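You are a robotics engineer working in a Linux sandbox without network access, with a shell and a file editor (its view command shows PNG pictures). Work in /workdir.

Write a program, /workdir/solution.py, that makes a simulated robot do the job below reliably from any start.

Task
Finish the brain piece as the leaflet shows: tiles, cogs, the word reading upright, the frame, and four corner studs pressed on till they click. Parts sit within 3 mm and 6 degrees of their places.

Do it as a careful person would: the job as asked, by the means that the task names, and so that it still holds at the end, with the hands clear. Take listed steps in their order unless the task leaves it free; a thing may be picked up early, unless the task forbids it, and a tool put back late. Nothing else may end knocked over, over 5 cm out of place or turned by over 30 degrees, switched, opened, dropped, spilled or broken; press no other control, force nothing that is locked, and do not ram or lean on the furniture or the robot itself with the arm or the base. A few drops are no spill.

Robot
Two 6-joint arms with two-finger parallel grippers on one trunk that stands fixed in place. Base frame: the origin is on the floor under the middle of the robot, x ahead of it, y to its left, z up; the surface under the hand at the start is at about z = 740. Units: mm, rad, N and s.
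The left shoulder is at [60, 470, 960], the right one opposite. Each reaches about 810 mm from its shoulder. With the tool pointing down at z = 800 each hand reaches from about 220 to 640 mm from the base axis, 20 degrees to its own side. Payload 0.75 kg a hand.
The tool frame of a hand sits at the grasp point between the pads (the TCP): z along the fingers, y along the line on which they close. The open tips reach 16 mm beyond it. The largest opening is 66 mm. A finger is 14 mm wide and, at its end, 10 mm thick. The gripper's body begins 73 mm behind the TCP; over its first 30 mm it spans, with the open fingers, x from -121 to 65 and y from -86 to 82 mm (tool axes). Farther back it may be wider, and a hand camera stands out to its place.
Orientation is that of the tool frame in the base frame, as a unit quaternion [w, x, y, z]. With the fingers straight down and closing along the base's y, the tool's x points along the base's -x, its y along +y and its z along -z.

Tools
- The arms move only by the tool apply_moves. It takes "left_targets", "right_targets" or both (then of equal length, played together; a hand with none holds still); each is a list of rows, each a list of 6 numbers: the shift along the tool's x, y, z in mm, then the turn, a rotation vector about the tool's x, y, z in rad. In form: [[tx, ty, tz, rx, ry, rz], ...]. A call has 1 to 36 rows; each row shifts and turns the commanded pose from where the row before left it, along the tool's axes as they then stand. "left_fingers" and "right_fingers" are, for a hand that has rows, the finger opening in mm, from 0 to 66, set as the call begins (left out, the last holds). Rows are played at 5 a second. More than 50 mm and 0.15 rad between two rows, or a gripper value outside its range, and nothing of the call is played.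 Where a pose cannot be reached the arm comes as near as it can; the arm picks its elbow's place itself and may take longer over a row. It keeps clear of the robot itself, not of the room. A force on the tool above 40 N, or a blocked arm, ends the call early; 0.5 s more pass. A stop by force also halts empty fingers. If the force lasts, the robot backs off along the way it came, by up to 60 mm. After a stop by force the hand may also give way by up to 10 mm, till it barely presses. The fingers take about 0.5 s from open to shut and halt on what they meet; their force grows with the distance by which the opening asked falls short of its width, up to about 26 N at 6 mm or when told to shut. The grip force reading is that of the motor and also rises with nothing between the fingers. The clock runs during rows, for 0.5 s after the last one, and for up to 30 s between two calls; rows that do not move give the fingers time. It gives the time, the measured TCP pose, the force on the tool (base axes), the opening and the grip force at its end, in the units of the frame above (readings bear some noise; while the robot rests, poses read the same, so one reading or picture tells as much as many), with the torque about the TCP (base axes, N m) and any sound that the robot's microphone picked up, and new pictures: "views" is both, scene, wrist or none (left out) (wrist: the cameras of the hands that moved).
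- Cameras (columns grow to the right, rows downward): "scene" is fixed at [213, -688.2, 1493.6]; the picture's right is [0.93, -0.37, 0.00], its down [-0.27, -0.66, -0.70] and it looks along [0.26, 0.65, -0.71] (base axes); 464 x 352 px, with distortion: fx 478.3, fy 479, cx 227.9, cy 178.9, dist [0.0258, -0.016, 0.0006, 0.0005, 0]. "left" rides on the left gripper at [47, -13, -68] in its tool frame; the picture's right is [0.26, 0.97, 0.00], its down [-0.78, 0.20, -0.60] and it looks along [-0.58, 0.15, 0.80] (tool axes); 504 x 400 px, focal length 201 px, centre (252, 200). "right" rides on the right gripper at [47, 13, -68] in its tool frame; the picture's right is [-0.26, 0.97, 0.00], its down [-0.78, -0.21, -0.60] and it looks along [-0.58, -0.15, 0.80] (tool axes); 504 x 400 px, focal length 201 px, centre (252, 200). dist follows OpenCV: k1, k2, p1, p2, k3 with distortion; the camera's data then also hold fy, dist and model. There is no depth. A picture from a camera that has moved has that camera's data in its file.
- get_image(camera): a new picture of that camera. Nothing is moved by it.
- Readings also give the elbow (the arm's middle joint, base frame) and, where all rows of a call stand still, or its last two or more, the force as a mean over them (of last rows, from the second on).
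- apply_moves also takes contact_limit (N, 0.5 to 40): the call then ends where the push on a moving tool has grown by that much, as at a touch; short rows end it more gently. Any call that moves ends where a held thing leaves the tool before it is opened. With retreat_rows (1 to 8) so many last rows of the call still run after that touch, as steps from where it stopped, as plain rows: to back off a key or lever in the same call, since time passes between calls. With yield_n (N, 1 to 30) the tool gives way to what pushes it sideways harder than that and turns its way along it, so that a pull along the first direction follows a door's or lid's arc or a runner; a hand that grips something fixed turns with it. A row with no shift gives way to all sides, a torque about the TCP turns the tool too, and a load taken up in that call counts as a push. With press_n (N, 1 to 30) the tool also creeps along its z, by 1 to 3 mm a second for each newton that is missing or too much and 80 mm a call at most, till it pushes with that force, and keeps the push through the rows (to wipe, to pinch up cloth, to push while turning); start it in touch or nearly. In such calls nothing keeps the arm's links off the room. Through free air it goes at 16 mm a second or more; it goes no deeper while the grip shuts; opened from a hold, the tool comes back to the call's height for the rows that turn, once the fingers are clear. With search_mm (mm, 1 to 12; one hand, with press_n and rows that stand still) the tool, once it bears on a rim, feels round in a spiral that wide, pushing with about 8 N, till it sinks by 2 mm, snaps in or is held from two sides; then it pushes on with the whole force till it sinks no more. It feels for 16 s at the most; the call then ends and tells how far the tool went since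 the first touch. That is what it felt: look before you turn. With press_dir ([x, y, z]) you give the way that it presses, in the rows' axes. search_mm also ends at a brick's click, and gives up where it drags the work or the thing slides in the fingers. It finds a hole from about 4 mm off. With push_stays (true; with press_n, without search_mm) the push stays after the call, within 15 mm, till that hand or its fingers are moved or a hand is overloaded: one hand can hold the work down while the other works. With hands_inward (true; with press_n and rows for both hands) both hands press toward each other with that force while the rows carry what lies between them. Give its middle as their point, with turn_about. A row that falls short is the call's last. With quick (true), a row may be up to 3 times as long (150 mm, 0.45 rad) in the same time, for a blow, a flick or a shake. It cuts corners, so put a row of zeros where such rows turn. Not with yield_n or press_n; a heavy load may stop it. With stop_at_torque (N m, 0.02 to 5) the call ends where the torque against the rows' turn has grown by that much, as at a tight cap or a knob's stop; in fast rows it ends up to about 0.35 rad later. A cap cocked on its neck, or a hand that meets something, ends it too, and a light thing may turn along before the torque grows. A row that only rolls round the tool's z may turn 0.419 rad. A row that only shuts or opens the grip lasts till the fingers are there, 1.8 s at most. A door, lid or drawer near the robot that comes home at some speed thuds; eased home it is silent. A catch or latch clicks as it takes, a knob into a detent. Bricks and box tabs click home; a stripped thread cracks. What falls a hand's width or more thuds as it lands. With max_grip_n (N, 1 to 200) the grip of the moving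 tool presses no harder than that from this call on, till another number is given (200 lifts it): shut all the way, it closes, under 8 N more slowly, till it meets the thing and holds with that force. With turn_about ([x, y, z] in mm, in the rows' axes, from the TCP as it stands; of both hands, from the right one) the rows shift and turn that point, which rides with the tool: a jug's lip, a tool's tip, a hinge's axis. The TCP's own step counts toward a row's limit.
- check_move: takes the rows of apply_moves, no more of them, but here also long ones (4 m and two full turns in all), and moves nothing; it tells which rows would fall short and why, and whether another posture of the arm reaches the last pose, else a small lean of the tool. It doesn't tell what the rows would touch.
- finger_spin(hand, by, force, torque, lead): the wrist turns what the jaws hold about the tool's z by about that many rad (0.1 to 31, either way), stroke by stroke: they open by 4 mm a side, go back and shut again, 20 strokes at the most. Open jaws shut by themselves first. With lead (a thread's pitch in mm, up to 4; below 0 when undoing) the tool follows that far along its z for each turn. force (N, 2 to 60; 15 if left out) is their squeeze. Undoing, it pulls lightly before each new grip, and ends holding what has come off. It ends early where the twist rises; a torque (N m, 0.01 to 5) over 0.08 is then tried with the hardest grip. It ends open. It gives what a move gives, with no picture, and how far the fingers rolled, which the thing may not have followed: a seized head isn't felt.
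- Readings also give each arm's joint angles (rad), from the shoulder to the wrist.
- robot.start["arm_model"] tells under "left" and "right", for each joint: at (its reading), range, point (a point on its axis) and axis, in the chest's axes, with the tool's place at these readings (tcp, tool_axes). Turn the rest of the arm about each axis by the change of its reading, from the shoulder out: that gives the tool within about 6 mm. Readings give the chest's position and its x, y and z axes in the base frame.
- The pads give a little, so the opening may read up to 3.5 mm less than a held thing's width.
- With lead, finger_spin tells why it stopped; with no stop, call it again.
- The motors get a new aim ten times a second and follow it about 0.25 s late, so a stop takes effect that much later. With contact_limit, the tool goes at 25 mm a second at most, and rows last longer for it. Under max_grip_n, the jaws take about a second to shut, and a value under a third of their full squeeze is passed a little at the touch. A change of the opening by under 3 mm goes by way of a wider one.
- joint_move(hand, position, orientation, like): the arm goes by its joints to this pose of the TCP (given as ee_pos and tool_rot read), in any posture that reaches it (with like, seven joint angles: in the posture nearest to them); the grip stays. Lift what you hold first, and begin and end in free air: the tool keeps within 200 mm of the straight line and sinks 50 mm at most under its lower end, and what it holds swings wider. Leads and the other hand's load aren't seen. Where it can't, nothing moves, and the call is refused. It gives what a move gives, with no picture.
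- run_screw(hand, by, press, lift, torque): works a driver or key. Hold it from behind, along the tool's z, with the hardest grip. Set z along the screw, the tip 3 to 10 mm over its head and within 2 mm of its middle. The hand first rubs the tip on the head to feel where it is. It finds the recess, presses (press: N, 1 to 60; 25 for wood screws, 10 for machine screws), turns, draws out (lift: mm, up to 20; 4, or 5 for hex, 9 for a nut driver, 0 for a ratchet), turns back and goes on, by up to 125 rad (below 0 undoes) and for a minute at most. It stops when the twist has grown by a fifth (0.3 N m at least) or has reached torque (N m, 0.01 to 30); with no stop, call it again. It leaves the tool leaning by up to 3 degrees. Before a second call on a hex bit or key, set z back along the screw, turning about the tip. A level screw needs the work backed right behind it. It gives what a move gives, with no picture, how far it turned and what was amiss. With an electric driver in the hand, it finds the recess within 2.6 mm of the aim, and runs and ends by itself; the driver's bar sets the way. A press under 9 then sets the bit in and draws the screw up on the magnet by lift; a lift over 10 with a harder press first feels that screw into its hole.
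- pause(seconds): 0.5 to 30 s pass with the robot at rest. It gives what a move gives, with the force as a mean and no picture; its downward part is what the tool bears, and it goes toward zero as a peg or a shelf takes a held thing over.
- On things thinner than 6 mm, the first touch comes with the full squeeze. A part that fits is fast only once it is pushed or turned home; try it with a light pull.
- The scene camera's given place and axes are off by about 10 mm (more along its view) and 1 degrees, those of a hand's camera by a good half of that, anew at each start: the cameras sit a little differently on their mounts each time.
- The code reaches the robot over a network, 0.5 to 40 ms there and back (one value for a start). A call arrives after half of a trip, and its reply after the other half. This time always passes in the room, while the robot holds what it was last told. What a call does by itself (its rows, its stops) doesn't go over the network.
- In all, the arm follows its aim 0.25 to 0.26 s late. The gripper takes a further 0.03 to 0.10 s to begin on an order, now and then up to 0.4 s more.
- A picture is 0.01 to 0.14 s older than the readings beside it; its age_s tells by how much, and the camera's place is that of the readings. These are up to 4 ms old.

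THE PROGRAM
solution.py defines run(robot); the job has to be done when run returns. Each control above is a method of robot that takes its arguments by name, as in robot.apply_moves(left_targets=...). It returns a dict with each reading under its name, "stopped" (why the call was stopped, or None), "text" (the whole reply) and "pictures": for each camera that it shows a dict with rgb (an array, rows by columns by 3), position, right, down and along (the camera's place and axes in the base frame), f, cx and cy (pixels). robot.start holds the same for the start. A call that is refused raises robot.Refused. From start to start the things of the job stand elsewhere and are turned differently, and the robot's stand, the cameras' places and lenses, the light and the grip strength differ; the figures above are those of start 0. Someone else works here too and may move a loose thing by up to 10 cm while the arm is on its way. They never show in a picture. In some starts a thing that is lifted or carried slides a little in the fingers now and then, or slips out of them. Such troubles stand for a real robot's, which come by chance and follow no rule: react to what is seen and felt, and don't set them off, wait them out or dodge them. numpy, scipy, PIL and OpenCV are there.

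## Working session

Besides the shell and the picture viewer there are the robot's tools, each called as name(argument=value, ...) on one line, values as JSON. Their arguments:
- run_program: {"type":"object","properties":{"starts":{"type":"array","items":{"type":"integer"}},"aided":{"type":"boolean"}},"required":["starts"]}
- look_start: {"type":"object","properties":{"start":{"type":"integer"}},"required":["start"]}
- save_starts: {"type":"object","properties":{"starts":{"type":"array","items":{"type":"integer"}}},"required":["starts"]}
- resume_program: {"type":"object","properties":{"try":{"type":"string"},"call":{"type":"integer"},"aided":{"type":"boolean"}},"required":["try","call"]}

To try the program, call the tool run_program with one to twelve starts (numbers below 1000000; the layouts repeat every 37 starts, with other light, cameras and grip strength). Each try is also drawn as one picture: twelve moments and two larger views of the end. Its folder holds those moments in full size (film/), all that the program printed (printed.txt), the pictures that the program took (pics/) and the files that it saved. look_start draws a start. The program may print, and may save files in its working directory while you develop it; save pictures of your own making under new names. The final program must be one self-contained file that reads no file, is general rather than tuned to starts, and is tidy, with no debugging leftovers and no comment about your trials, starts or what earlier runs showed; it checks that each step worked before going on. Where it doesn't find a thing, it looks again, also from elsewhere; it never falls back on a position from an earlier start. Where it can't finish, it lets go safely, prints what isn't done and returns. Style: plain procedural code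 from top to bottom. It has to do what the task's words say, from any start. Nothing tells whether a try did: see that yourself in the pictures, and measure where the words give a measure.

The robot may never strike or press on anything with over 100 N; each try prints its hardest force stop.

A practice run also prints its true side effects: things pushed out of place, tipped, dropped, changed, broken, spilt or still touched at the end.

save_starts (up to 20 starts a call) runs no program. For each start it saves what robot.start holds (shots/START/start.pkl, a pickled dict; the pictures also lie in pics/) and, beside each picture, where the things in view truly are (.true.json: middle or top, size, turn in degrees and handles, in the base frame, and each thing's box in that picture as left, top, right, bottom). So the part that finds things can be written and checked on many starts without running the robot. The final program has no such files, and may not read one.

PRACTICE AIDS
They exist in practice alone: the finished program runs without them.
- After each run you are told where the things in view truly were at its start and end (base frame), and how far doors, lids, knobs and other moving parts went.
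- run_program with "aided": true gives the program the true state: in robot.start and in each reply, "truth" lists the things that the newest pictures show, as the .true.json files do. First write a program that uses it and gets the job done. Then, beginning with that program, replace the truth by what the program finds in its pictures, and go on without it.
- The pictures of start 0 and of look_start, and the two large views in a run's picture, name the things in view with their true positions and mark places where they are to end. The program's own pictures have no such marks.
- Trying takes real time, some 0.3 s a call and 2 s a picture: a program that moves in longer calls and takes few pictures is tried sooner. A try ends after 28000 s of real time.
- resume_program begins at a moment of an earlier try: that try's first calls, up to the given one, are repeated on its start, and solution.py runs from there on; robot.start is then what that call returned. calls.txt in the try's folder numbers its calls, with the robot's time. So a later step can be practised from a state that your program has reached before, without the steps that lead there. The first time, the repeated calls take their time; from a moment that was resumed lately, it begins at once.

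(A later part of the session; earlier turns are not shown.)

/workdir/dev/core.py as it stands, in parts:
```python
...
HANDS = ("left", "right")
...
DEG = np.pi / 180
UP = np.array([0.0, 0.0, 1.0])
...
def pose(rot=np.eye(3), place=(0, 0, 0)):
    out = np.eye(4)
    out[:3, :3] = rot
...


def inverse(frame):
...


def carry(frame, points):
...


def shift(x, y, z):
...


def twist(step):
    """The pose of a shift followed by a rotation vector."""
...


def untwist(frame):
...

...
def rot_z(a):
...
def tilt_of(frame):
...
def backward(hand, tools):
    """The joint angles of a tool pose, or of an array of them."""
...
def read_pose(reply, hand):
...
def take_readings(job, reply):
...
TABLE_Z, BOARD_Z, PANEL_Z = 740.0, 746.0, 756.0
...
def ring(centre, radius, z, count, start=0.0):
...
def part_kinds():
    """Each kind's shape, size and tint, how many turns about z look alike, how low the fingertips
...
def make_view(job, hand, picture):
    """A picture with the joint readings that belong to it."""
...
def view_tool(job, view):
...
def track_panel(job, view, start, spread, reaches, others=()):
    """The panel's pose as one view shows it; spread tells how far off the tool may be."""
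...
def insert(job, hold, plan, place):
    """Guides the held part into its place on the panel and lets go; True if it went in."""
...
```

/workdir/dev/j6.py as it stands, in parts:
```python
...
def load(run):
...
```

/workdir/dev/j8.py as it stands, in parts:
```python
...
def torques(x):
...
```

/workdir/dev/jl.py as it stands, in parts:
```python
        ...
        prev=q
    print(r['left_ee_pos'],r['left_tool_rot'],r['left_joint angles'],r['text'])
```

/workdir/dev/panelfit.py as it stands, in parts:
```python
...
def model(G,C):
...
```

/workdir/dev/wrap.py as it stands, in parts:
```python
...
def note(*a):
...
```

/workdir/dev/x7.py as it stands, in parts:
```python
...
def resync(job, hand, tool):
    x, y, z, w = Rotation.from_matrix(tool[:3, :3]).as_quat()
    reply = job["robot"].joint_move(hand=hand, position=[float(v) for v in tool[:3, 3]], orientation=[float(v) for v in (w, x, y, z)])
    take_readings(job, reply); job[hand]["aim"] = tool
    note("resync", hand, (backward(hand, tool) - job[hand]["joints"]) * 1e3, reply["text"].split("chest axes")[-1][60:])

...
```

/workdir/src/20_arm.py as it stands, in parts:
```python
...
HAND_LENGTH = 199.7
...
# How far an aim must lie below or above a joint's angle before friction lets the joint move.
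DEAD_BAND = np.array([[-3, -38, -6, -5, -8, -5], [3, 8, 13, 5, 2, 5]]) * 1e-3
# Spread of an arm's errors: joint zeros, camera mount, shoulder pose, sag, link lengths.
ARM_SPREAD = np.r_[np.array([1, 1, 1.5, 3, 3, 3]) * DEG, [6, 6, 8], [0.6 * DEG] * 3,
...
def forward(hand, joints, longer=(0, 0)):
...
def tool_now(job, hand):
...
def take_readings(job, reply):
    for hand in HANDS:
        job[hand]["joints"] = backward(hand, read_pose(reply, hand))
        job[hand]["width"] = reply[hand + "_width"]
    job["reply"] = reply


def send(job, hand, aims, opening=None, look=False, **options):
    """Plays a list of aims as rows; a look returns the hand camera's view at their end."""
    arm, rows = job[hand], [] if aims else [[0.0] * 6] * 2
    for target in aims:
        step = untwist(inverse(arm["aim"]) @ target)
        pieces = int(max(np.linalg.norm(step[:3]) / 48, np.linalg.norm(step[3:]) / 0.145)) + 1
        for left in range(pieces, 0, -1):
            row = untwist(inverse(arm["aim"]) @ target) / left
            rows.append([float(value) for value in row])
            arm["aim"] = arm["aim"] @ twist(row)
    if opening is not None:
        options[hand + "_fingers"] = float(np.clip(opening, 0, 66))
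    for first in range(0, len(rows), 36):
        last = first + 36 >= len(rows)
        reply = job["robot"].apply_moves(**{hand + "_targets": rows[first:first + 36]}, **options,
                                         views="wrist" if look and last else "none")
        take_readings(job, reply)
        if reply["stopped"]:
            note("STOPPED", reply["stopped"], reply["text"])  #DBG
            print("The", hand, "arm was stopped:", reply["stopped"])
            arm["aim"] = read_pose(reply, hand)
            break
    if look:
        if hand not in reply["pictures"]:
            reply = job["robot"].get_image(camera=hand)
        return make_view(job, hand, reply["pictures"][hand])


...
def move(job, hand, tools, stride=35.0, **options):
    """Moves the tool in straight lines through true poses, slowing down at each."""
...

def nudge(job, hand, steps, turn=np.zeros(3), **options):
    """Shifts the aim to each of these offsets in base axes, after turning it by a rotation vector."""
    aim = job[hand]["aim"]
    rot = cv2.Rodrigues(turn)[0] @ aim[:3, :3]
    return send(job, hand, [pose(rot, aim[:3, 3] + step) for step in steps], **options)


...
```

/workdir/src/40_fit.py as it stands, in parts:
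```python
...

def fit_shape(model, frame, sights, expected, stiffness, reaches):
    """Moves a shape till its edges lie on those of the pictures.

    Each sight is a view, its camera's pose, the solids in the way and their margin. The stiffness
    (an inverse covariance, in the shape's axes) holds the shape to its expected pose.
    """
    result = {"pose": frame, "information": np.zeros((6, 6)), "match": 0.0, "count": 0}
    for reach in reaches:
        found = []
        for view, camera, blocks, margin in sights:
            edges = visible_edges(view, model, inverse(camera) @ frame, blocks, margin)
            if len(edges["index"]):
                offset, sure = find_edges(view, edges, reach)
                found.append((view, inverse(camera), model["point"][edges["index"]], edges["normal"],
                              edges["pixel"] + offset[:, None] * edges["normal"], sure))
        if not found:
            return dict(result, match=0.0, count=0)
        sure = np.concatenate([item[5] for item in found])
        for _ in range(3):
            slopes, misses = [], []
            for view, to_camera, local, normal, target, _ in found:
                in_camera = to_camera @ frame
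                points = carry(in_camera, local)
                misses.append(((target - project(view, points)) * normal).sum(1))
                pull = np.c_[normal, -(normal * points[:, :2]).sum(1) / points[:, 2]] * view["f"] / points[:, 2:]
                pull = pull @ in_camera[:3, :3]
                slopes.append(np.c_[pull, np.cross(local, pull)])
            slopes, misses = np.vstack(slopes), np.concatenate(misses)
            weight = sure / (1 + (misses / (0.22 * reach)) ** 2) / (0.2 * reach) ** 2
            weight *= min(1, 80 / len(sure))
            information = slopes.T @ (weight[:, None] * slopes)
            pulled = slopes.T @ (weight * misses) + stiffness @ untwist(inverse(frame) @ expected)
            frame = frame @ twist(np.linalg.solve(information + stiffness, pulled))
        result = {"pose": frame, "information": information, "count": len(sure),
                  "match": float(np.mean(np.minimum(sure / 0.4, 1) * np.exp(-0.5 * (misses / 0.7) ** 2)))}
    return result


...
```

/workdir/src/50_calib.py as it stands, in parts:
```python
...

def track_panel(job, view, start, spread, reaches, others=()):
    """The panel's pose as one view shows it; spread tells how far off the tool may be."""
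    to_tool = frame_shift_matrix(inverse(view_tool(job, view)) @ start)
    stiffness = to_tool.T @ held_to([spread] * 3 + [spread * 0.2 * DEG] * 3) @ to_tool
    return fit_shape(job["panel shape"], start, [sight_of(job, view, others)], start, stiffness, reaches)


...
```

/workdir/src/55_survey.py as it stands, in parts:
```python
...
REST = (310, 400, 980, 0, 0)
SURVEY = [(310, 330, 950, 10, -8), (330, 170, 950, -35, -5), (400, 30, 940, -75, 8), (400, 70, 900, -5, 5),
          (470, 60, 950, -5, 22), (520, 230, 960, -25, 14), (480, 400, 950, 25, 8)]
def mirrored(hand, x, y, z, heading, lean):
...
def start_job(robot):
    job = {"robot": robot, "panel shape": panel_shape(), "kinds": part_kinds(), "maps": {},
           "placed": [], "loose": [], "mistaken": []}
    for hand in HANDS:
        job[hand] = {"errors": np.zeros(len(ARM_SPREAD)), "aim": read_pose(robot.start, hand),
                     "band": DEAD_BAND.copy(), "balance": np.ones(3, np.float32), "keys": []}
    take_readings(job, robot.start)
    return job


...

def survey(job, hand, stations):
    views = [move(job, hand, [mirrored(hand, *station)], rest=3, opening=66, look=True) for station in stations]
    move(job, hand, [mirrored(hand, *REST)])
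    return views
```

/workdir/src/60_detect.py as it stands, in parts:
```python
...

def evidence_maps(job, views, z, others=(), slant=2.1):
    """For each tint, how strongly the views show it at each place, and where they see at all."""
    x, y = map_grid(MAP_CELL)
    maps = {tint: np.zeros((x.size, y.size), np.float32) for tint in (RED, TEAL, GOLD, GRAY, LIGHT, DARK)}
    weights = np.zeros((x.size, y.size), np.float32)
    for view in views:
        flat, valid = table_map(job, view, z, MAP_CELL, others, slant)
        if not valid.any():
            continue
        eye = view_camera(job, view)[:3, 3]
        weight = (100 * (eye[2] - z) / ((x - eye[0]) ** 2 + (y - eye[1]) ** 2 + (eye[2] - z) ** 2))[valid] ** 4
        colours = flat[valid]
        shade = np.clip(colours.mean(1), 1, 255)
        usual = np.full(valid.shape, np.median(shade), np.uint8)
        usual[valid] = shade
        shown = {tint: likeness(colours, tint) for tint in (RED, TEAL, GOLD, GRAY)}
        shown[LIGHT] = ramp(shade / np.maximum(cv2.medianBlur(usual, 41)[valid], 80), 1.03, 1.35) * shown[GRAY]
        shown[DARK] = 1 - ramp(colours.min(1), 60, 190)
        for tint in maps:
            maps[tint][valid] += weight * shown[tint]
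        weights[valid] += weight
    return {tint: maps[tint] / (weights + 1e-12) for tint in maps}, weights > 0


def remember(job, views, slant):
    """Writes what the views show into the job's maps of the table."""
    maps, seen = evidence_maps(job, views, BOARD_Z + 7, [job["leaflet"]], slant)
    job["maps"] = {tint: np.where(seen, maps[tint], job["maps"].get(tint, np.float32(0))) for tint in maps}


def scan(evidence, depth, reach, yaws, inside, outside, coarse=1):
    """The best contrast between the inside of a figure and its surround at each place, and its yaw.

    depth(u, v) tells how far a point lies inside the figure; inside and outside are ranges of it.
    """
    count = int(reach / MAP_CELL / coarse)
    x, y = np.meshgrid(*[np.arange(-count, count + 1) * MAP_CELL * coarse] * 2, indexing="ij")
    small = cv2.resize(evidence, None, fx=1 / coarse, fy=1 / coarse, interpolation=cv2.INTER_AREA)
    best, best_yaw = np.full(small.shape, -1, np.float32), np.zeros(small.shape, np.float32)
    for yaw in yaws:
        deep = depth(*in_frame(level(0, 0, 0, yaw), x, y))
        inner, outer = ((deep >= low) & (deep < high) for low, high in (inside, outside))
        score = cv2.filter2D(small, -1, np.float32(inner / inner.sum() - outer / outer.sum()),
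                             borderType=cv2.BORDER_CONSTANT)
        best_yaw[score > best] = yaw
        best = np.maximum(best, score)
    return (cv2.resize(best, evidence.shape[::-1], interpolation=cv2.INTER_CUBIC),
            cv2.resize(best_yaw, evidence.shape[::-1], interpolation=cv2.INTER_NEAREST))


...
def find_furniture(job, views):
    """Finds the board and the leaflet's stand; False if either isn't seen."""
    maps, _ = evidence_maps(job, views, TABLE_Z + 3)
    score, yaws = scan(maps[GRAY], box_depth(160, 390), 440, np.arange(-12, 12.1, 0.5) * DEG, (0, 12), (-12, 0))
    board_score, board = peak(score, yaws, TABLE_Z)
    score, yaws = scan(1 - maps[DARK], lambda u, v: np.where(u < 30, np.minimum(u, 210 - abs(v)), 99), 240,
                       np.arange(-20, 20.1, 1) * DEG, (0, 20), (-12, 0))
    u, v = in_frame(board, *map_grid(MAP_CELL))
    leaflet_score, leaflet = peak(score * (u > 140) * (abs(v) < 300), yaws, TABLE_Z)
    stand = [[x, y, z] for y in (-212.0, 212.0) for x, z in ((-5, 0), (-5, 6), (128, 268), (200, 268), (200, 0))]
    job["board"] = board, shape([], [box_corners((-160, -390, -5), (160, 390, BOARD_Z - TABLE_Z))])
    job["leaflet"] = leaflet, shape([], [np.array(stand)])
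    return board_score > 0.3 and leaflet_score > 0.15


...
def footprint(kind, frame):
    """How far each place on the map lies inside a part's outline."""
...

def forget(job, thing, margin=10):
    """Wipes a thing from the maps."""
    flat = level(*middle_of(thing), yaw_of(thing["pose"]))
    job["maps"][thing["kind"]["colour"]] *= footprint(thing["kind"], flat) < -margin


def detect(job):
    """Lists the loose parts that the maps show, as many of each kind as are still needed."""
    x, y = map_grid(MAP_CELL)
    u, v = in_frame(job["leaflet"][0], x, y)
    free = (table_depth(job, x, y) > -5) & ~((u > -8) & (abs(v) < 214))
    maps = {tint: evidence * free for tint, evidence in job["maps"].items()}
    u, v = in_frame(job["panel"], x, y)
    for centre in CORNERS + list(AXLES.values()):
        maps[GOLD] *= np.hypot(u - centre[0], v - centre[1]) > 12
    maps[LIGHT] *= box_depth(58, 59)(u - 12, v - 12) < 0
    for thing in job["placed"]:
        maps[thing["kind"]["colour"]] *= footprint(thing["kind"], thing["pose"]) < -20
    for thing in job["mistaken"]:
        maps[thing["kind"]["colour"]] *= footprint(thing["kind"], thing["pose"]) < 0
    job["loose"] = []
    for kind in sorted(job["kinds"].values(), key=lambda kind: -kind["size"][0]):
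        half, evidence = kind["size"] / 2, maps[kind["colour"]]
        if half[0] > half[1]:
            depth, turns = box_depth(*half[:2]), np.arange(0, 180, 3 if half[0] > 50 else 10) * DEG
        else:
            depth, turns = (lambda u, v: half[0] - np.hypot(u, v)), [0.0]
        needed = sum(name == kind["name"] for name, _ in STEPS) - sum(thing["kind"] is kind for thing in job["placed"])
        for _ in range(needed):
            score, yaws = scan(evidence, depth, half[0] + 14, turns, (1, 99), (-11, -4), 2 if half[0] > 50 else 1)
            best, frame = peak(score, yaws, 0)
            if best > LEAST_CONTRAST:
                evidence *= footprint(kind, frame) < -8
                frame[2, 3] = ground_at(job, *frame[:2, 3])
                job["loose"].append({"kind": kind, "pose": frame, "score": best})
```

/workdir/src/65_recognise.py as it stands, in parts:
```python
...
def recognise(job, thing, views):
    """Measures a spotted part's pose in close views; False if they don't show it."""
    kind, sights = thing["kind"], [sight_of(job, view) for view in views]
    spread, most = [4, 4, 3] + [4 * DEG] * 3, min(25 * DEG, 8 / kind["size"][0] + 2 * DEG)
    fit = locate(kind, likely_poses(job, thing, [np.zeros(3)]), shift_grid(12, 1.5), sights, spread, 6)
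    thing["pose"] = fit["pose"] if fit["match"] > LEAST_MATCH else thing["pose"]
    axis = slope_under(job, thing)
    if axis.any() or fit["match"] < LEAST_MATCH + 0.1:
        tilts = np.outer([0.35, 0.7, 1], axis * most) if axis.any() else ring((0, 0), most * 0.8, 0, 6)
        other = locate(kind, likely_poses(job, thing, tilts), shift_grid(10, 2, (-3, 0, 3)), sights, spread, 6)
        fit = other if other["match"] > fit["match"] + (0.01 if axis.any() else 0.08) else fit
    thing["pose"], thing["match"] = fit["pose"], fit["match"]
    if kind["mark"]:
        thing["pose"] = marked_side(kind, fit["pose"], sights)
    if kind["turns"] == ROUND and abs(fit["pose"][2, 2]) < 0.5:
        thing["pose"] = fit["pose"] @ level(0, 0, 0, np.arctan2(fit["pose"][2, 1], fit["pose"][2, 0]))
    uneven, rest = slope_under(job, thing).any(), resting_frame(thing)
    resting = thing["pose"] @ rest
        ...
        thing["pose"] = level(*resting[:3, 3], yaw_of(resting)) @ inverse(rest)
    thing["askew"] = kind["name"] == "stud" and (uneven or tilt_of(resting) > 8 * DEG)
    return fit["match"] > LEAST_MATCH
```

```bash
cd /workdir; ls runs/014_start12/pics | head -6; python3 - <<'EOF'
import pickle,numpy as np,sys,json,glob
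sys.path.insert(0,'dev'); from core import *
np.set_printoptions(suppress=True,linewidth=220,precision=2)
fs=sorted(glob.glob('runs/014_start12/pics/*left.png'))
fs=[f for f in fs if not f.split('/')[-1].startswith('000')]
g0=None
for f in fs[:14]:
    j=json.load(open(f.replace('.png','.json')))
    if g0 is None: print(j.keys())
    g=cv2.imread(f,0).astype(np.float32)
    C=pose(np.array([j['right'],j['down'],j['along']]).T,j['position'])
    if g0 is None:
        g0=g; C0=C; p0=cv2.goodFeaturesToTrack(np.uint8(g),300,0.01,6); 
        # keep points on board / panel
        rays=np.c_[(p0[:,0]-[j['cx'],j['cy']])/j['f'],np.ones(len(p0))]@C[:3,:3].T
        P=C[:3,3]+rays*((752-C[2,3])/rays[:,2])[:,None]; keep=(np.linalg.norm(P-C[:3,3],axis=1)<260)&(rays[:,2]<0)&(p0[:,0,1]<230); p0=p0[keep]; P=P[keep]
    p1,st,_=cv2.calcOpticalFlowPyrLK(np.uint8(g0),np.uint8(g),p0,None,winSize=(15,15))
    K=np.array([[j['f'],0,j['cx']],[0,j['f'],j['cy']],[0,0,1]])
    Ci=inverse(C0); rv=cv2.Rodrigues(Ci[:3,:3])[0]; tv=Ci[:3,3].copy().reshape(3,1)
    ok,rv,tv=cv2.solvePnP(P,p1[:,0].astype(float),K,None,rv,tv,True)
    V=inverse(pose(cv2.Rodrigues(rv)[0],tv.ravel()))
    d=lambda A: np.r_[A[:3,3]-C0[:3,3],Rotation.from_matrix(A[:3,:3]@C0[:3,:3].T).as_rotvec()*1e3]
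    print(len(P),'read',d(C),'seen',d(V),j.get('age_s'))
EOF
```

```text
000_left.json
000_left.png
000_right.json
000_right.png
000_scene.json
000_scene.png
dict_keys(['position', 'right', 'down', 'along', 'f', 'cx', 'cy', 'age_s'])
116 read [ 0.  0.  0.  0.  0. -0.] seen [-0.    0.01 -0.01 -0.04 -0.02  0.02] 0.034
116 read [-0.1   0.4  -0.4   3.51  1.37 -0.59] seen [ 0.04 -0.52  0.13  7.98  4.6   2.26] 0.034
116 read [-1.1   1.   -2.1   8.04  3.86  0.66] seen [-1.03  0.07 -1.63 12.27  5.97  6.04] 0.048
116 read [-0.8   0.3  -0.1  -1.94 -0.8   1.46] seen [-1.6  -0.26  0.1   0.55 -3.34  5.05] 0.015
116 read [ 0.5   0.7  -1.2   4.19  2.12 -0.31] seen [-0.18 -0.12 -0.8   8.05  1.02  3.49] 0.038
116 read [-0.3  -0.1  -1.2  -2.84 -0.82  1.6 ] seen [-0.32 -0.35 -1.01 -1.41  0.62  2.63] 0.039
116 read [-0.1   1.4  -2.8   7.82  6.84  1.37] seen [-0.41 -0.44 -2.12 17.02  7.89  7.37] 0.04
116 read [ 0.2   0.6  -0.2  -0.57 -0.54  1.73] seen [-1.06  0.15 -0.41  0.23 -6.6   3.57] 0.038
116 read [ 0.6   0.2  -1.5   1.34  3.89 -1.2 ] seen [ 0.06 -0.6  -1.3   5.01  2.33  2.32] 0.017
116 read [ 0.2   0.6  -1.8   2.66  3.92 -1.63] seen [-0.38 -0.12 -1.45  6.17  3.05  3.18] 0.038
116 read [-1.1   0.   -0.3   1.84  4.44 -2.28] seen [-1.3  -0.58  0.16  4.12  3.91  3.12] 0.016
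116 read [-1.    1.4  -1.5   2.85  1.75 -1.33] seen [-1.69  0.51 -1.    6.92 -0.53  4.07] 0.048
116 read [ 0.3   1.3  -2.    5.66 -1.11 -0.21] seen [ -1.88  -0.47  -1.99  13.39 -12.21   4.88] 0.028
116 read [ 0.6   0.9  -2.4   0.88  2.43  2.92] seen [-1.62 -1.69 -2.08 12.55 -7.18 10.41] 0.028
```

```bash
cd /workdir; cat > dev/k1.py <<'EOF'
import pickle,numpy as np,sys,json,glob
sys.path.insert(0,'dev'); from core import *
np.set_printoptions(suppress=True,linewidth=220,precision=2)
job=pickle.load(open('runs/011_start12/job0.pkl','rb')); hand='left'
L=[];f=open('runs/014_start12/log.pkl','rb')
while True:
    try: L.append(pickle.load(f))
    except EOFError: break
L=[l for l in L if l[1].get('views')=='wrist']
fs=sorted(glob.glob('runs/014_start12/pics/*left.png')); fs=[f for f in fs if not f.split('/')[-1].startswith('000')]
out=[]
for f,(n,a,r) in zip(fs,L):
    j=json.load(open(f.replace('.png','.json'))); j['rgb']=cv2.imread(f)[...,::-1]
    take_readings(job,r); v=make_view(job,hand,j)
    fit=track_panel(job,v,job['panel'],5,(8,6,4,3,2,2))
    T=view_tool(job,v); S=job['panel']@inverse(fit['pose'])@T
    if not out: T0=T; R=rot_z(-v['joints'][0])
    d=lambda A: np.r_[R@(A[:3,3]-T0[:3,3]),R@Rotation.from_matrix(A[:3,:3]@T0[:3,:3].T).as_rotvec()*1e3]
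    out.append(np.r_[d(T),d(S)])
    if len(out)<14: print('%.2f %d'%(fit['match'],fit['count']),d(T),d(S)-d(T), np.array(r['left_joint angles'])[[0,1,3,4,5,6]]*1e3)
out=np.array(out); print('read std',np.diff(out[:,:6],axis=0).std(0)/1.41,'seen std',np.diff(out[:,6:],axis=0).std(0)/1.41,'diff',(out[:,6:]-out[:,:6]).std(0))
EOF
python3 dev/k1.py
```

```text
0.92 216 [0. 0. 0. 0. 0. 0.] [ 0.04  0.12  0.47  0.22  0.23 -0.05] [ 801.  723. 1274.    5. 1148.  300.]
0.92 212 [-0.5   0.21 -0.4   1.5   3.47 -0.54] [-0.04  0.09  0.42 -0.01  0.2   0.27] [ 801.  724. 1274.    3. 1152.  300.]
0.91 208 [-1.98 -0.16 -2.31  2.88  8.4   0.7 ] [ 0.16  0.29  0.35 -0.31  0.16 -0.26] [ 803.  726. 1278.    2. 1150.  304.]
0.91 216 [-0.78 -0.37 -0.1  -0.84 -1.97  1.37] [0.17 0.02 0.47 0.41 0.27 0.12] [ 801.  719. 1281.    5. 1143.  302.]
0.91 210 [-0.43  0.57 -1.3   1.45  4.49 -0.26] [0.02 0.28 0.48 0.52 0.25 0.3 ] [ 799.  726. 1272.    3. 1152.  300.]
0.92 216 [-0.   -0.29 -1.   -1.46 -2.62  1.5 ] [ 0.04  0.    0.37 -0.26 -0.03 -0.36] [ 801.  723. 1279.    7. 1141.  302.]
0.92 205 [-1.72  0.99 -3.22  0.64 10.39  1.46] [-0.01  0.06  0.63  0.08  0.27  0.45] [ 799.  730. 1274.    3. 1154.  300.]
0.91 214 [-0.15  0.28 -0.4  -0.04 -0.81  1.69] [-0.06  0.21  0.67  0.06 -0.05  0.47] [ 799.  723. 1278.    5. 1147.  302.]
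0.92 211 [-0.01  0.15 -1.71 -1.79  3.74 -1.16] [0.13 0.21 0.49 0.43 0.36 0.49] [ 799.  728. 1271.    7. 1150.  297.]
0.92 209 [-0.65  0.21 -2.01 -0.89  4.7  -1.6 ] [ 0.09  0.2   0.42  0.28 -0.53  0.29] [ 799.  728. 1274.    5. 1150.  297.]
0.91 213 [-0.77 -1.06 -0.72 -1.84  4.47 -2.22] [0.06 0.16 0.59 0.7  0.31 0.15] [ 803.  724. 1274.    7. 1152.  298.]
0.92 209 [-1.85  0.12 -1.5   0.73  3.29 -1.39] [ 0.18  0.24  0.48 -0.05  0.05  0.33] [ 801.  721. 1283.    3. 1145.  300.]
0.92 207 [-0.79  1.19 -1.99  4.73  3.24 -0.24] [-0.12  0.19  0.63  0.3   0.44  0.62] [ 799.  724. 1278.    0. 1147.  302.]
read std [0.69 0.68 0.97 2.07 3.45 1.9 ] seen std [0.67 0.66 0.98 2.11 3.42 1.91] diff [0.12 0.12 0.13 0.36 0.41 0.25]
```

```bash
cd /workdir; cat dev/j8.py | head -40; cat dev/j6.py | head -30; cat dev/plot.py dev/sn.py
```

```text
from j6 import *
np.set_printoptions(suppress=True,linewidth=220,formatter={'float':lambda x:'%5.1f'%x})
def torques(x):
    h=x['h']; J=jac(h,x['q']); T=forward(h,x['q']); lever=-0.1997*T[:3,2]
    Jw=J[:3]+np.cross(J[3:].T,lever).T
    return np.r_[(Jw.T@x['r'][h+'_force'])[:3],(J[3:].T@x['r'][h+'_moment'])[3:]]
if __name__=='__main__':
  D=load('011_start5')+load('011_start12')
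  for x in D[20:46]+D[107:124]+D[147:162]: 
    a=x['A'][-1]; k=[1,2,4]
    print(x['n'],x['h'][0],'%2d'%len(x['A']),'da',((a-x['a0'])*1e3)[k],'dq',((x['q']-x['q0'])*1e3)[k],'e',((a-x['q'])*1e3)[k],'tau',(-torques(x)*[1,1,1,10,10,10])[k],'j',np.array(x['r'][x['h']+'_joint angles'])[[1,3,5]]/DEG*10)
  ims=[]
  for j in range(6):
    sets=[]
    for run,h,c in (('011_start5','left',(255,0,0)),('011_start5','right',(0,0,255)),('011_start12','left',(0,160,0)),('011_start12','right',(200,0,200))):
        E=[x for x in D if x['run']==run and x['h']==h]
        sets.append((np.array([(x['A'][-1]-x['q'])[j]*1e3 for x in E]),np.array([-torques(x)[j] for x in E]),c))
    ims.append(scatter(sets,title='tau vs e '+str(j)))
  cv2.imwrite('/workdir/dev/a.png',np.vstack([np.hstack(ims[i:i+3]) for i in range(0,6,3)]))
import sys,pickle; sys.path.insert(0,'/workdir/dev'); from core import *
from plot import *
def jac(h,q):
    T=forward(h,q); J=np.zeros((6,6))
    for i in range(6):
        d=q.copy(); d[i]+=1e-5; U=forward(h,d)
        J[:3,i]=(U[:3,3]-T[:3,3])/1e-5/1000; J[3:,i]=Rotation.from_matrix(U[:3,:3]@T[:3,:3].T).as_rotvec()/1e-5
    return J
def load(run):
    S=int(run.split('start')[1]); st=pickle.load(open(f'/workdir/shots/{S}/start.pkl','rb')); aim={h:read_pose(st,h) for h in HANDS}; n=0; out=[]; prev=st
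    with open(f'/workdir/runs/{run}/log.pkl','rb') as f:
        while True:
            try: name,a,r=pickle.load(f)
            except Exception: return out
            n+=1
            if 'press_n' in a: return out
            for h in HANDS:
                if h+'_targets' in a:
                    a0=backward(h,aim[h]); A=[]
                    for row in a[h+'_targets']: aim[h]=aim[h]@twist(row); A.append(backward(h,aim[h]))
                    q=backward(h,read_pose(r,h)); q0=backward(h,read_pose(prev,h))
                    out.append(dict(n=n,h=h,a0=a0,A=np.array(A),q=q,q0=q0,dt=r['time']-prev['time'],tau=jac(h,q).T@np.r_[r[h+'_force'],r[h+'_moment']],r=r,a=a,prev=prev,run=run))
                    if r['stopped']: aim[h]=read_pose(r,h)
            prev=r
if __name__=='__main__':
    D=load('011_start5')+load('011_start12')
    np.set_printoptions(suppress=True,linewidth=220,precision=2)
    r=D[30]['r']; print({k:v for k,v in r.items() if k not in('text','truth')})
    d=np.array([backward(x['h'],read_pose(x['r'],x['h']))-np.delete(x['r'][x['h']+'_joint angles'],2) for x in D if x['h']=='left']); 
    q=np.array([np.delete(x['r'][x['h']+'_joint angles'],2) for x in D if x['h']=='left']); Q=d+q
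import cv2,numpy as np
def panel(series,w=780,h=170,title='',x=None,dots=True):
    im=np.full((h,w,3),255,np.uint8); lo=min(np.min(s) for s,_ in series); hi=max(np.max(s) for s,_ in series)+1e-9
    Y=lambda v:(h-6-(np.asarray(v)-lo)/(hi-lo)*(h-12))
    step=10**np.floor(np.log10((hi-lo)/2.5)); step*= 5 if (hi-lo)/step>15 else 1
    for g in np.arange(np.ceil(lo/step)*step,hi,step):
        cv2.line(im,(0,int(Y(g))),(w,int(Y(g))),(220,220,220),1); cv2.putText(im,'%g'%round(g,4),(0,int(Y(g))),0,0.33,(90,90,90),1)
    for s,c in series:
        X=np.arange(len(s)) if x is None else np.asarray(x); X=25+(X-X.min())/(np.ptp(X)+1e-9)*(w-30)
        P=np.c_[X,Y(s)]; cv2.polylines(im,[np.int32(P*16)],False,c,1,cv2.LINE_AA,4)
        if dots:
            for p in P: cv2.circle(im,tuple(np.int32(p)),1,c,-1)
    cv2.putText(im,title,(40,12),0,0.45,(0,100,0),1); im[-1]=0
    return im
def scatter(sets,w=420,h=300,title='',lim=None):
    im=np.full((h,w,3),255,np.uint8); X=np.concatenate([s[0] for s in sets]); Y=np.concatenate([s[1] for s in sets])
    x0,x1,y0,y1=lim or (*np.percentile(X,[0.5,99.5]),*np.percentile(Y,[0.5,99.5]))
    fx=lambda v:28+(np.asarray(v)-x0)/(x1-x0)*(w-34); fy=lambda v:h-14-(np.asarray(v)-y0)/(y1-y0)*(h-20)
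    def ticks(lo,hi):
        step=10**np.floor(np.log10((hi-lo)/2.5)); step*= 5 if (hi-lo)/step>15 else 2 if (hi-lo)/step>9 else 1
        return np.arange(np.ceil(lo/step)*step,hi,step)
    for g in ticks(y0,y1): cv2.line(im,(0,int(fy(g))),(w,int(fy(g))),(220,220,220) if abs(g)>1e-9 else (150,150,150),1); cv2.putText(im,'%g'%round(g,4),(0,int(fy(g))),0,0.33,(90,90,90),1)
    for g in ticks(x0,x1): cv2.line(im,(int(fx(g)),0),(int(fx(g)),h-12),(220,220,220) if abs(g)>1e-9 else (150,150,150),1); cv2.putText(im,'%g'%round(g,4),(int(fx(g))-5,h-2),0,0.33,(90,90,90),1)
    for x,y,c in sets:
        for p in np.c_[fx(x),fy(y)]: cv2.circle(im,tuple(np.int32(np.clip(p,-9,2000))),1,c,-1)
    cv2.putText(im,title,(40,12),0,0.45,(0,100,0),1); return im
"""sn.py run call_from call_to [tags] [half] [scale] [cols]"""
import sys,pickle; sys.path.insert(0,'/workdir/dev'); from show import *
K=part_kinds(); K['panel']=panel_shape()
def snaps(run):
    with open(f'/workdir/runs/{run}/snaps.pkl','rb') as f:
        while True:
            try: s=pickle.load(f)
            except Exception: return
            s['view']['rgb']=s['view']['raw']*s['balance']; s['job']={h:{'errors':s['errors'][h]} for h in HANDS}; s['job'].update({'panel':s['panel'],'panel shape':K['panel']})
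            s['items']=[(p,K[n]) for p,n in s['items']]; s['others']=[(p,K[n]) for p,n in s['others']]
            yield s
if __name__=='__main__':
    a=sys.argv; tags=a[4].split(',') if len(a)>4 and a[4]!='all' else None; half=int(a[5]) if len(a)>5 else 70; scale=float(a[6]) if len(a)>6 else 2; cols=int(a[7]) if len(a)>7 else 5
    ims=[];lab=[]
    for run in a[1].split(','):
      for s in snaps(run):
        if int(a[2])<=s['call']<=int(a[3]) and (not tags or s['tag'] in tags):
            f,m=s['items'][0]; c=carry(f,[0,0,8]) if 'name' in m else carry(view_tool(s['job'],s['view']),[5,0,25])
            ims.append(overlay(s['job'],s['view'],s['items'],c if half else None,half,scale,s['others'])); lab.append(f"{s['call']} {s['tag']}")
    mont(ims[:40],cols,'/workdir/dev/a.png',1,lab); print(len(ims))
```

```bash
cd /workdir; grep -E "inspect|SURVEY|STEP" runs/011_start5/notes.txt | cut -c1-150 | sed -n 1,32p; python3 dev/sn.py 011_start5 140 215 inspect 70 2 6
```

```text
18|54|62 SURVEY True [452.91 -49.47] -89.59618323458348 [('teal bar', '0.91', 538, 322), ('teal bar', '0.85', 504, 246), ('red bar', '0.87', 562, -294
18|54|62 STEP 0 red tile
20|72|76   inspect red tile dist 3 True 0.91 [ 499.46 -257.14  754.55] tilt 0 yaw -37 False
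50|108|118 STEP 1 teal tile
53|119|131   inspect teal tile dist 2 True 0.91 [575.53  72.58 754.31] tilt 0 yaw -167 False
73|160|176   inspect teal tile dist 3 True 0.88 [301.42  49.04 746.84] tilt 0 yaw 179 False
102|202|226 STEP 2 small cog
104|209|235   inspect small cog dist 159 True 0.83 [300.07 -50.81 744.79] tilt 0 yaw 13 False
136|255|293 STEP 3 large cog
138|261|303   inspect large cog dist 0 True 0.86 [342.77 278.6  749.86] tilt 1 yaw 18 False
166|296|339 STEP 4 word
169|308|354   inspect word dist 133 True 0.54 [ 466.18 -158.15  750.51] tilt 96 yaw 0 False
173|326|378   inspect word dist 328 True 0.58 [ 341.23 -129.14  747.84] tilt 106 yaw 91 False
185|353|408   inspect word dist 309 True 0.56 [ 342.83 -107.93  747.86] tilt 87 yaw 90 False
196|378|435   inspect word dist 292 True 0.60 [340.92 -91.93 748.22] tilt 105 yaw 90 False
208|404|464   inspect word dist 257 True 0.57 [342.68 -68.11 747.75] tilt 88 yaw 90 False
222|432|497   inspect word dist 243 True 0.55 [342.65 -53.61 747.81] tilt 90 yaw 90 False
235|459|535   inspect word dist 110 True 0.56 [342.35 -36.19 747.95] tilt 90 yaw 90 False
249|486|572   inspect word dist 255 True 0.54 [342.29 -14.16 747.5 ] tilt 88 yaw 90 False
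260|506|602 STEP 5 teal bar
263|517|618   inspect teal bar dist 0 True 0.86 [505.58 245.89 754.56] tilt 0 yaw 177 False
289|552|665 STEP 6 teal bar
291|558|677   inspect teal bar dist 3 True 0.77 [539.08 323.19 754.83] tilt 0 yaw 3 False
310|596|721   inspect teal bar dist 1 True 0.87 [301.08   0.3  748.6 ] tilt 0 yaw 90 False
345|642|768 STEP 7 red bar
347|648|775   inspect red bar dist 6 True 0.90 [ 559.78 -293.86  755.03] tilt 0 yaw 90 False
380|687|820 STEP 8 red bar
382|693|829   inspect red bar dist 2 True 0.92 [ 617.83 -293.32  754.89] tilt 0 yaw 90 False
418|733|884 STEP 9 stud
421|744|896   inspect stud dist 2 True 0.83 [435.12 156.24 753.31] tilt 0 yaw -0 False
455|790|980 STEP 10 stud
458|800|992   inspect stud dist 0 True 0.83 [ 502.45 -242.18  754.24] tilt 0 yaw -2 False
10
```

View /workdir/dev/a.png

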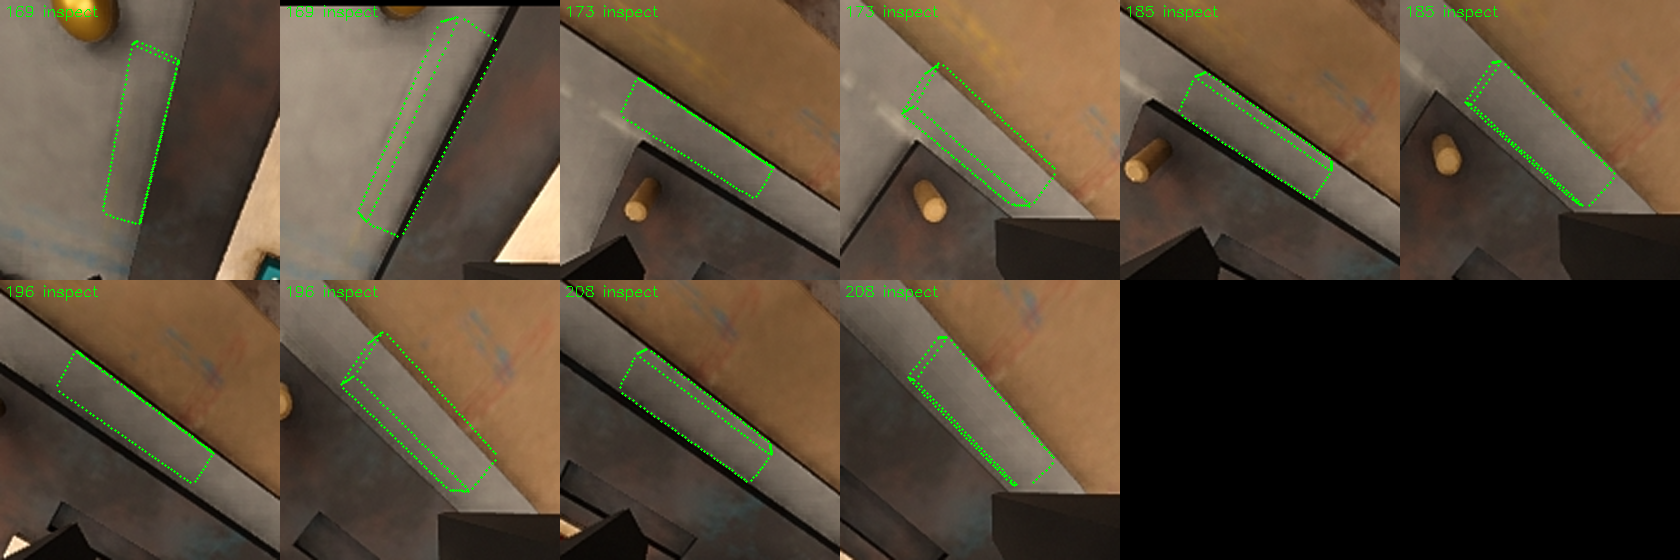

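```bash
cd /workdir; cat > dev/k2.py <<'EOF'
import pickle,numpy as np,sys
sys.path.insert(0,'dev'); from j8 import *
np.set_printoptions(suppress=True,linewidth=220,formatter={'float':lambda x:'%6.2f'%x})
for run in ('013_start12','013_start5'):
  L=[];f=open(f'runs/{run}/log.pkl','rb')
  while True:
    try: L.append(pickle.load(f))
    except EOFError: break
  for h in HANDS:
    aim=None; T=[];E=[];D=[]
    for n,a,r in L:
        if n=='joint_move' and a['hand']==h:
            w,x,y,z=a['orientation']; aim=pose(Rotation.from_quat([x,y,z,w]).as_matrix(),a['position']); continue
        if aim is None or h+'_targets' not in a: continue
        for row in a[h+'_targets']: aim=aim@twist(row)
        q=backward(h,read_pose(r,h)); t=-torques(dict(h=h,q=q,r=r)); T.append(t); E.append((backward(h,aim)-q)*1e3); D.append(len(a[h+'_targets'])==2)
    T=np.array(T);E=np.array(E);D=np.array(D)
    print(run,h,'desc tau1',np.percentile(T[D,1],[0,10,50,90,100]),'e',np.median(E[D],0))
    print('   tau 3%',np.percentile(T,3,0),'97%',np.percentile(T,97,0))
    print('   e low',np.array([np.median(E[T[:,j]<np.percentile(T[:,j],10),j]) for j in range(6)]),'e high',np.array([np.median(E[T[:,j]>np.percentile(T[:,j],85),j]) for j in range(6)]))
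EOF
python3 dev/k2.py
```

```text
013_start12 left desc tau1 [  1.46   2.17   2.56   2.76   3.26] e [  2.18  -8.40  -1.35   1.50  -1.65   0.66]
   tau 3% [ -0.40   1.47  -0.94  -0.09  -0.42  -0.04] 97% [  0.67   3.09   2.23   0.12   0.34   0.08]
   e low [  1.27 -10.54  -5.07   0.28   1.31  -3.03] e high [  2.47  -6.36  -0.68   1.65   1.97   3.45]
013_start12 right desc tau1 [  2.04   2.60   2.82   3.25   3.50] e [  3.35  -4.50  -2.32  -0.52  -2.86   4.89]
   tau 3% [ -0.55   2.00  -0.16  -0.10  -0.49  -0.05] 97% [  0.79   3.31   2.22   0.13   0.24   0.10]
   e low [ -0.36  -7.78  -3.09  -4.96  -4.58   1.03] e high [  4.07  -4.50  -0.53  -0.39   0.58   6.24]
013_start5 left desc tau1 [  2.02   2.37   2.59   2.95   3.32] e [  0.09  -4.98  -3.61   1.25  -0.49  -1.66]
   tau 3% [ -0.37   1.88  -0.78  -0.10  -0.48  -0.05] 97% [  0.67   3.11   2.16   0.13   0.38   0.10]
   e low [  0.33  -5.63  -6.01  -2.32  -1.88  -5.45] e high [  0.91  -5.66  -2.02   2.66   2.16   0.21]
013_start5 right desc tau1 [  2.19   2.34   2.66   3.07   3.61] e [ -0.29  -7.55   2.22   1.72  -4.27  -1.27]
   tau 3% [ -0.51   1.60  -1.05  -0.11  -0.46  -0.06] 97% [  0.75   3.09   2.21   0.14   0.40   0.11]
   e low [ -3.40  -9.39   2.30   0.62  -5.03  -6.18] e high [  0.70  -7.50   3.11   3.48  -1.42   1.12]
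```

```bash
cd /workdir; cp -r src dev/src_v1; python3 - <<'EOF'
import re
s=open('src/20_arm.py').read()
s=s.replace('''DEAD_BAND = np.array([[-3, -38, -6, -5, -8, -5], [3, 8, 13, 5, 2, 5]]) * 1e-3
''','''DEAD_BAND = np.array([[-2, -50, -16, -2, -3, -3], [2, -6, -1, 2, 3, 3]]) * 1e-3
STIFFNESS = np.array([200, 150, 200, 40, 100, 30])
''')
s=s.replace('''        job[hand]["width"] = reply[hand + "_width"]
    job["reply"] = reply
''','''        job[hand]["width"] = reply[hand + "_width"]
    job["reply"] = reply
    job["clicked"] |= any(sound in str(reply.get("heard")) for sound in ("snap", "click"))
    if reply.get("heard"): note("HEARD", reply["heard"])  #DBG


def reset_aim(job, hand):
    """Gives the arm an aim that is known exactly, a little above where it stands."""
    aim = shift(0, 0, 12) @ read_pose(job["reply"], hand)
    x, y, z, w = Rotation.from_matrix(aim[:3, :3]).as_quat().tolist()
    take_readings(job, job["robot"].joint_move(hand=hand, position=aim[:3, 3].tolist(), orientation=[w, x, y, z],
                                               like=job["reply"][hand + "_joint angles"]))
    job[hand]["aim"] = aim
''')
s=s.replace('''            arm["aim"] = read_pose(reply, hand)
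            break
''','''            arm["aim"] = read_pose(reply, hand)
            if "measured one" not in reply["text"]:
                reset_aim(job, hand)
            break
''')
s=s[:s.index('def nudge(')]+'''# ---------------------------------------------------------------- fine motion

# Fine motion uses the joints with little play: swing, shoulder, wrist pitch and the hand's own turn.
STEERED = [0, 1, 4, 5]
PLAY = np.array([2.5, 0, 0, 0, 5, 5]) * 1e-3
LEAST_REVERSAL = np.array([0.4, 0, 0, 0, 3, 1.5]) * 1e-3
TOUCH, LIGHT_PUSH = 2.0, 3.0


def joint_slopes(job, hand, point):
    """How a point of the tool shifts, and how the tool turns, as each joint turns."""
    tool, *others = (forward(hand, job[hand]["joints"] + step) for step in np.vstack([np.zeros(6), 1e-5 * np.eye(6)]))
    return np.array([np.r_[carry(other, point) - carry(tool, point), untwist(other @ inverse(tool))[3:]]
                     for other in others]).T / 1e-5


def joint_torques(job, hand):
    """What each motor bears beyond the arm's own weight, in N m."""
    slopes, reply = joint_slopes(job, hand, -HAND_LENGTH * UP), job["reply"]
    return -np.r_[slopes[:3, :3].T @ reply[hand + "_force"] / 1000, slopes[3:, 3:].T @ reply[hand + "_moment"]]


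def torques_for(job, hand, point, force):
    """The torques with which a point of the tool presses straight down."""
    return -force * joint_slopes(job, hand, point)[2] / 1000 + np.eye(6)[1] * job[hand]["drag"]


def push_of(job, hand):
    """How hard the tool presses down, in N beyond the shoulder's friction."""
    return (joint_torques(job, hand)[1] - job[hand]["drag"]) / -joint_slopes(job, hand, np.zeros(3))[2, 1] * 1000


def turn_joints(job, hand, steps, **options):
    """Aims at each of these offsets from the joints' present aims."""
    aim = backward(hand, job[hand]["aim"])
    return send(job, hand, [forward(hand, aim + step) for step in steps], **options)


def bear(job, hand, torques, parts=(1,)):
    """Changes the aim so that the arm's middle joints bear these torques."""
    step = (torques - joint_torques(job, hand)) / STIFFNESS * [0, 1, 1, 1, 1, 0]
    turn_joints(job, hand, [part * step for part in parts])


def fine_step(job, hand, point, offset, yaw):
    """The change of aim that shifts a point of the tool and turns it about the vertical."""
    step = -0.5 * joint_torques(job, hand) / STIFFNESS
    step[STEERED] = np.linalg.solve(joint_slopes(job, hand, point)[[0, 1, 2, 5]][:, STEERED], np.r_[offset, yaw])
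    return step


def misses(job, hand, carried, goal):
    """The shift and the turn about the vertical that would take a frame on the tool to its goal."""
    now = tool_now(job, hand) @ carried
    return goal[:3, 3] - now[:3, 3], untwist(goal @ inverse(now))[5]


def lower(job, hand, carried, goal, stride, free=0.0, slant=np.zeros(2)):
    """Lowers a frame that rides with the tool to a goal in short steps; returns the height that is left.

    It is steered onto a line through the goal while it is higher than free, and stops where it touches.
    """
    arm, way = job[hand], np.array([0, 1, 0, 0, -1, 0])
    for _ in range(30):
        miss, yaw = misses(job, hand, carried, goal)
        height, aside, push = -miss[2], miss[:2] - slant * miss[2], push_of(job, hand)
        note("    lower %.1f push %.1f" % (height, push), rot_z(-arm["joints"][0])[:2, :2] @ aside, "%.2f" % (yaw / DEG), joint_torques(job, hand), "tilt %.1f" % (tilt_of(inverse(goal) @ tool_now(job, hand) @ carried) / DEG))  #DBG
        if height < 0.7 or push > TOUCH + 2 * (height > free + 6) or np.linalg.norm(aside) > 15:
            break
        if height > free + 4:
            arm["drag"] += 0.15 * np.clip(joint_torques(job, hand)[1] - arm["drag"], -0.4, 0.8)
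        down, gain = min(stride, height + 0.3, max((height - free) / 2.5, 2.2)), 0.6 * (height > free + 0.3)
        step = fine_step(job, hand, carried[:3, 3], np.r_[gain * aside - slant * down, -down], gain * yaw)
        step[(step * way < 0) & (abs(step) < LEAST_REVERSAL)] = 0
        before, way = way, np.where(step == 0, way, np.sign(step))
        turn_joints(job, hand, [step + (way - before) * PLAY / 2])
    return height


def feel(job, hand, carried, goal, aside, swing):
    """Rubs a frame lightly to and fro over its goal, while it drifts to a line that lies aside of it."""
    miss, yaw = misses(job, hand, carried, goal)
    point, across = carried[:3, 3], rot_z(job[hand]["joints"][0])[:, 1]
    drift = fine_step(job, hand, point, (miss + aside * across) * [1, 1, 0], yaw)
    drift[1] = (torques_for(job, hand, point, LIGHT_PUSH) - joint_torques(job, hand))[1] / STIFFNESS[1]
    note("    feel %.1f %.3f" % (aside, swing), drift * 1e3)  #DBG
    beats = np.arange(1, 13)
    steps = np.outer(beats / 12, drift)
    steps[:, 4] += swing * np.sin(beats * np.pi / 2)
    steps[:, 5] += swing * np.sin(beats * np.pi / 3) * 0.7
    turn_joints(job, hand, steps)
'''
open('src/20_arm.py','w').write(s)

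s=open('src/40_fit.py').read()
s=s.replace('''                found.append((view, inverse(camera), model["point"][edges["index"]], edges["normal"],''','''                found.append((view, inverse(camera), edges["index"], edges["normal"],''')
s=s.replace('''            for view, to_camera, local, normal, target, _ in found:
                in_camera = to_camera @ frame
''','''            for view, to_camera, index, normal, target, _ in found:
                in_camera, local = to_camera @ frame, model["point"][index]
''')
s=s.replace('''        result = {"pose": frame, "information": information, "count": len(sure),
                  "match": float(np.mean(np.minimum(sure / 0.4, 1) * np.exp(-0.5 * (misses / 0.7) ** 2)))}
''','''        along = model["along"][np.concatenate([item[2] for item in found])] @ frame[:2, :3].T
        result = {"pose": frame, "information": information, "count": len(sure),
                  "match": overall_match(np.minimum(sure / 0.4, 1) * np.exp(-0.5 * (misses / 0.7) ** 2), along)}
''')
s=s.replace('''def fit_shape(''','''def overall_match(matches, along):
    """The samples' mean match, lowered where the edges of one direction are missing."""
    weights = (along @ ring((0, 0), 1, 0, 12)[:, :2].T) ** 2
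    weakest = ((matches @ weights + 3 * matches.mean()) / (weights.sum(0) + 3)).min()
    return float(min(matches.mean(), weakest + 0.15))


def fit_shape(''')
s=s.replace("misses","gaps") if False else s
open('src/40_fit.py','w').write(s)
s=open('src/20_arm.py').read().replace('def misses(','def remaining(').replace('= misses(job','= remaining(job'); open('src/20_arm.py','w').write(s)

s=open('src/55_survey.py').read()
s=s.replace('''"kinds": part_kinds(), "maps": {},
           "placed": [], "loose": [], "mistaken": []}''','''"kinds": part_kinds(),
           "placed": [], "loose": [], "mistaken": [], "clicked": False, "surveys": 0}''')
s=s.replace('''"aim": read_pose(robot.start, hand),
''','''"aim": read_pose(robot.start, hand), "drag": 2.7,
''')
s=s[:s.index('def survey(')]+'''def survey(job, hand):
    """Views of one half of the table; each new survey takes them from somewhat different places."""
    other = np.array([0, 0, 0, 0, 0]) if job["surveys"] == 0 else np.array([-12, 0, -8, 0, 2]) + np.array(
        [15, 25, 8, 14, 0]) * np.cos(job["surveys"] * np.array([1.1, 2.3, 0.7, 2.9, 0]))
    views = [move(job, hand, [mirrored(hand, *(station + other))], rest=3, opening=66, look=True) for station in SURVEY]
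    move(job, hand, [mirrored(hand, *REST)])
    return views
'''
open('src/55_survey.py','w').write(s)

s=open('src/60_detect.py').read()
a=s.index('def remember('); b=s.index('def scan(')
s=s[:a]+s[b:]
a=s.index('def forget('); b=s.index('def detect(')
s=s[:a]+s[b:]
s=s.replace('''def detect(job):
    """Lists the loose parts that the maps show, as many of each kind as are still needed."""
''','''def detect(job, views):
    """Lists the loose parts that the views show: as many of each kind as are still needed, more after mistakes."""
''')
s=s.replace('''for tint, evidence in job["maps"].items()}''','''for tint, evidence in evidence_maps(job, views, BOARD_Z + 7, [job["leaflet"]]).items()}''')
s=s.replace('''    for thing in job["mistaken"]:
        maps[thing["kind"]["colour"]] *= footprint(thing["kind"], thing["pose"]) < 0
''','')
s=s.replace('''        for _ in range(needed):
''','''        for _ in range(needed and needed + min(job["mistaken"].count(kind["name"]) // 2, 3)):
''')
s=s.replace('''others=(), slant=2.1):
    """For each tint, how strongly the views show it at each place, and where they see at all."""''','''others=()):
    """For each tint, how strongly the views show it at each place."""''').replace('MAP_CELL, others, slant)','MAP_CELL, others)').replace(' for tint in maps}, weights > 0',' for tint in maps}').replace('maps, _ = evidence_maps','maps = evidence_maps')
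open('src/60_detect.py','w').write(s)

s=open('src/65_recognise.py').read()
s=s.replace('''(uneven or tilt_of(resting) > 8 * DEG)''','''(uneven or tilt_of(resting) > 8 * DEG) and not thing.get("laid")''')
open('src/65_recognise.py','w').write(s)
EOF
grep -n "slant" src/50_calib.py
```

```text
10:def table_map(job, view, z, cell, others=(), slant=2.1):
18:    free = (sinking > 1 / slant) & ~hidden(np.zeros(3), ends, blocks, 2.5)
25:    return flat, (valid > 0) & (np.hypot(x - camera[0, 3], y - camera[1, 3]) < slant * (camera[2, 3] - z))
```

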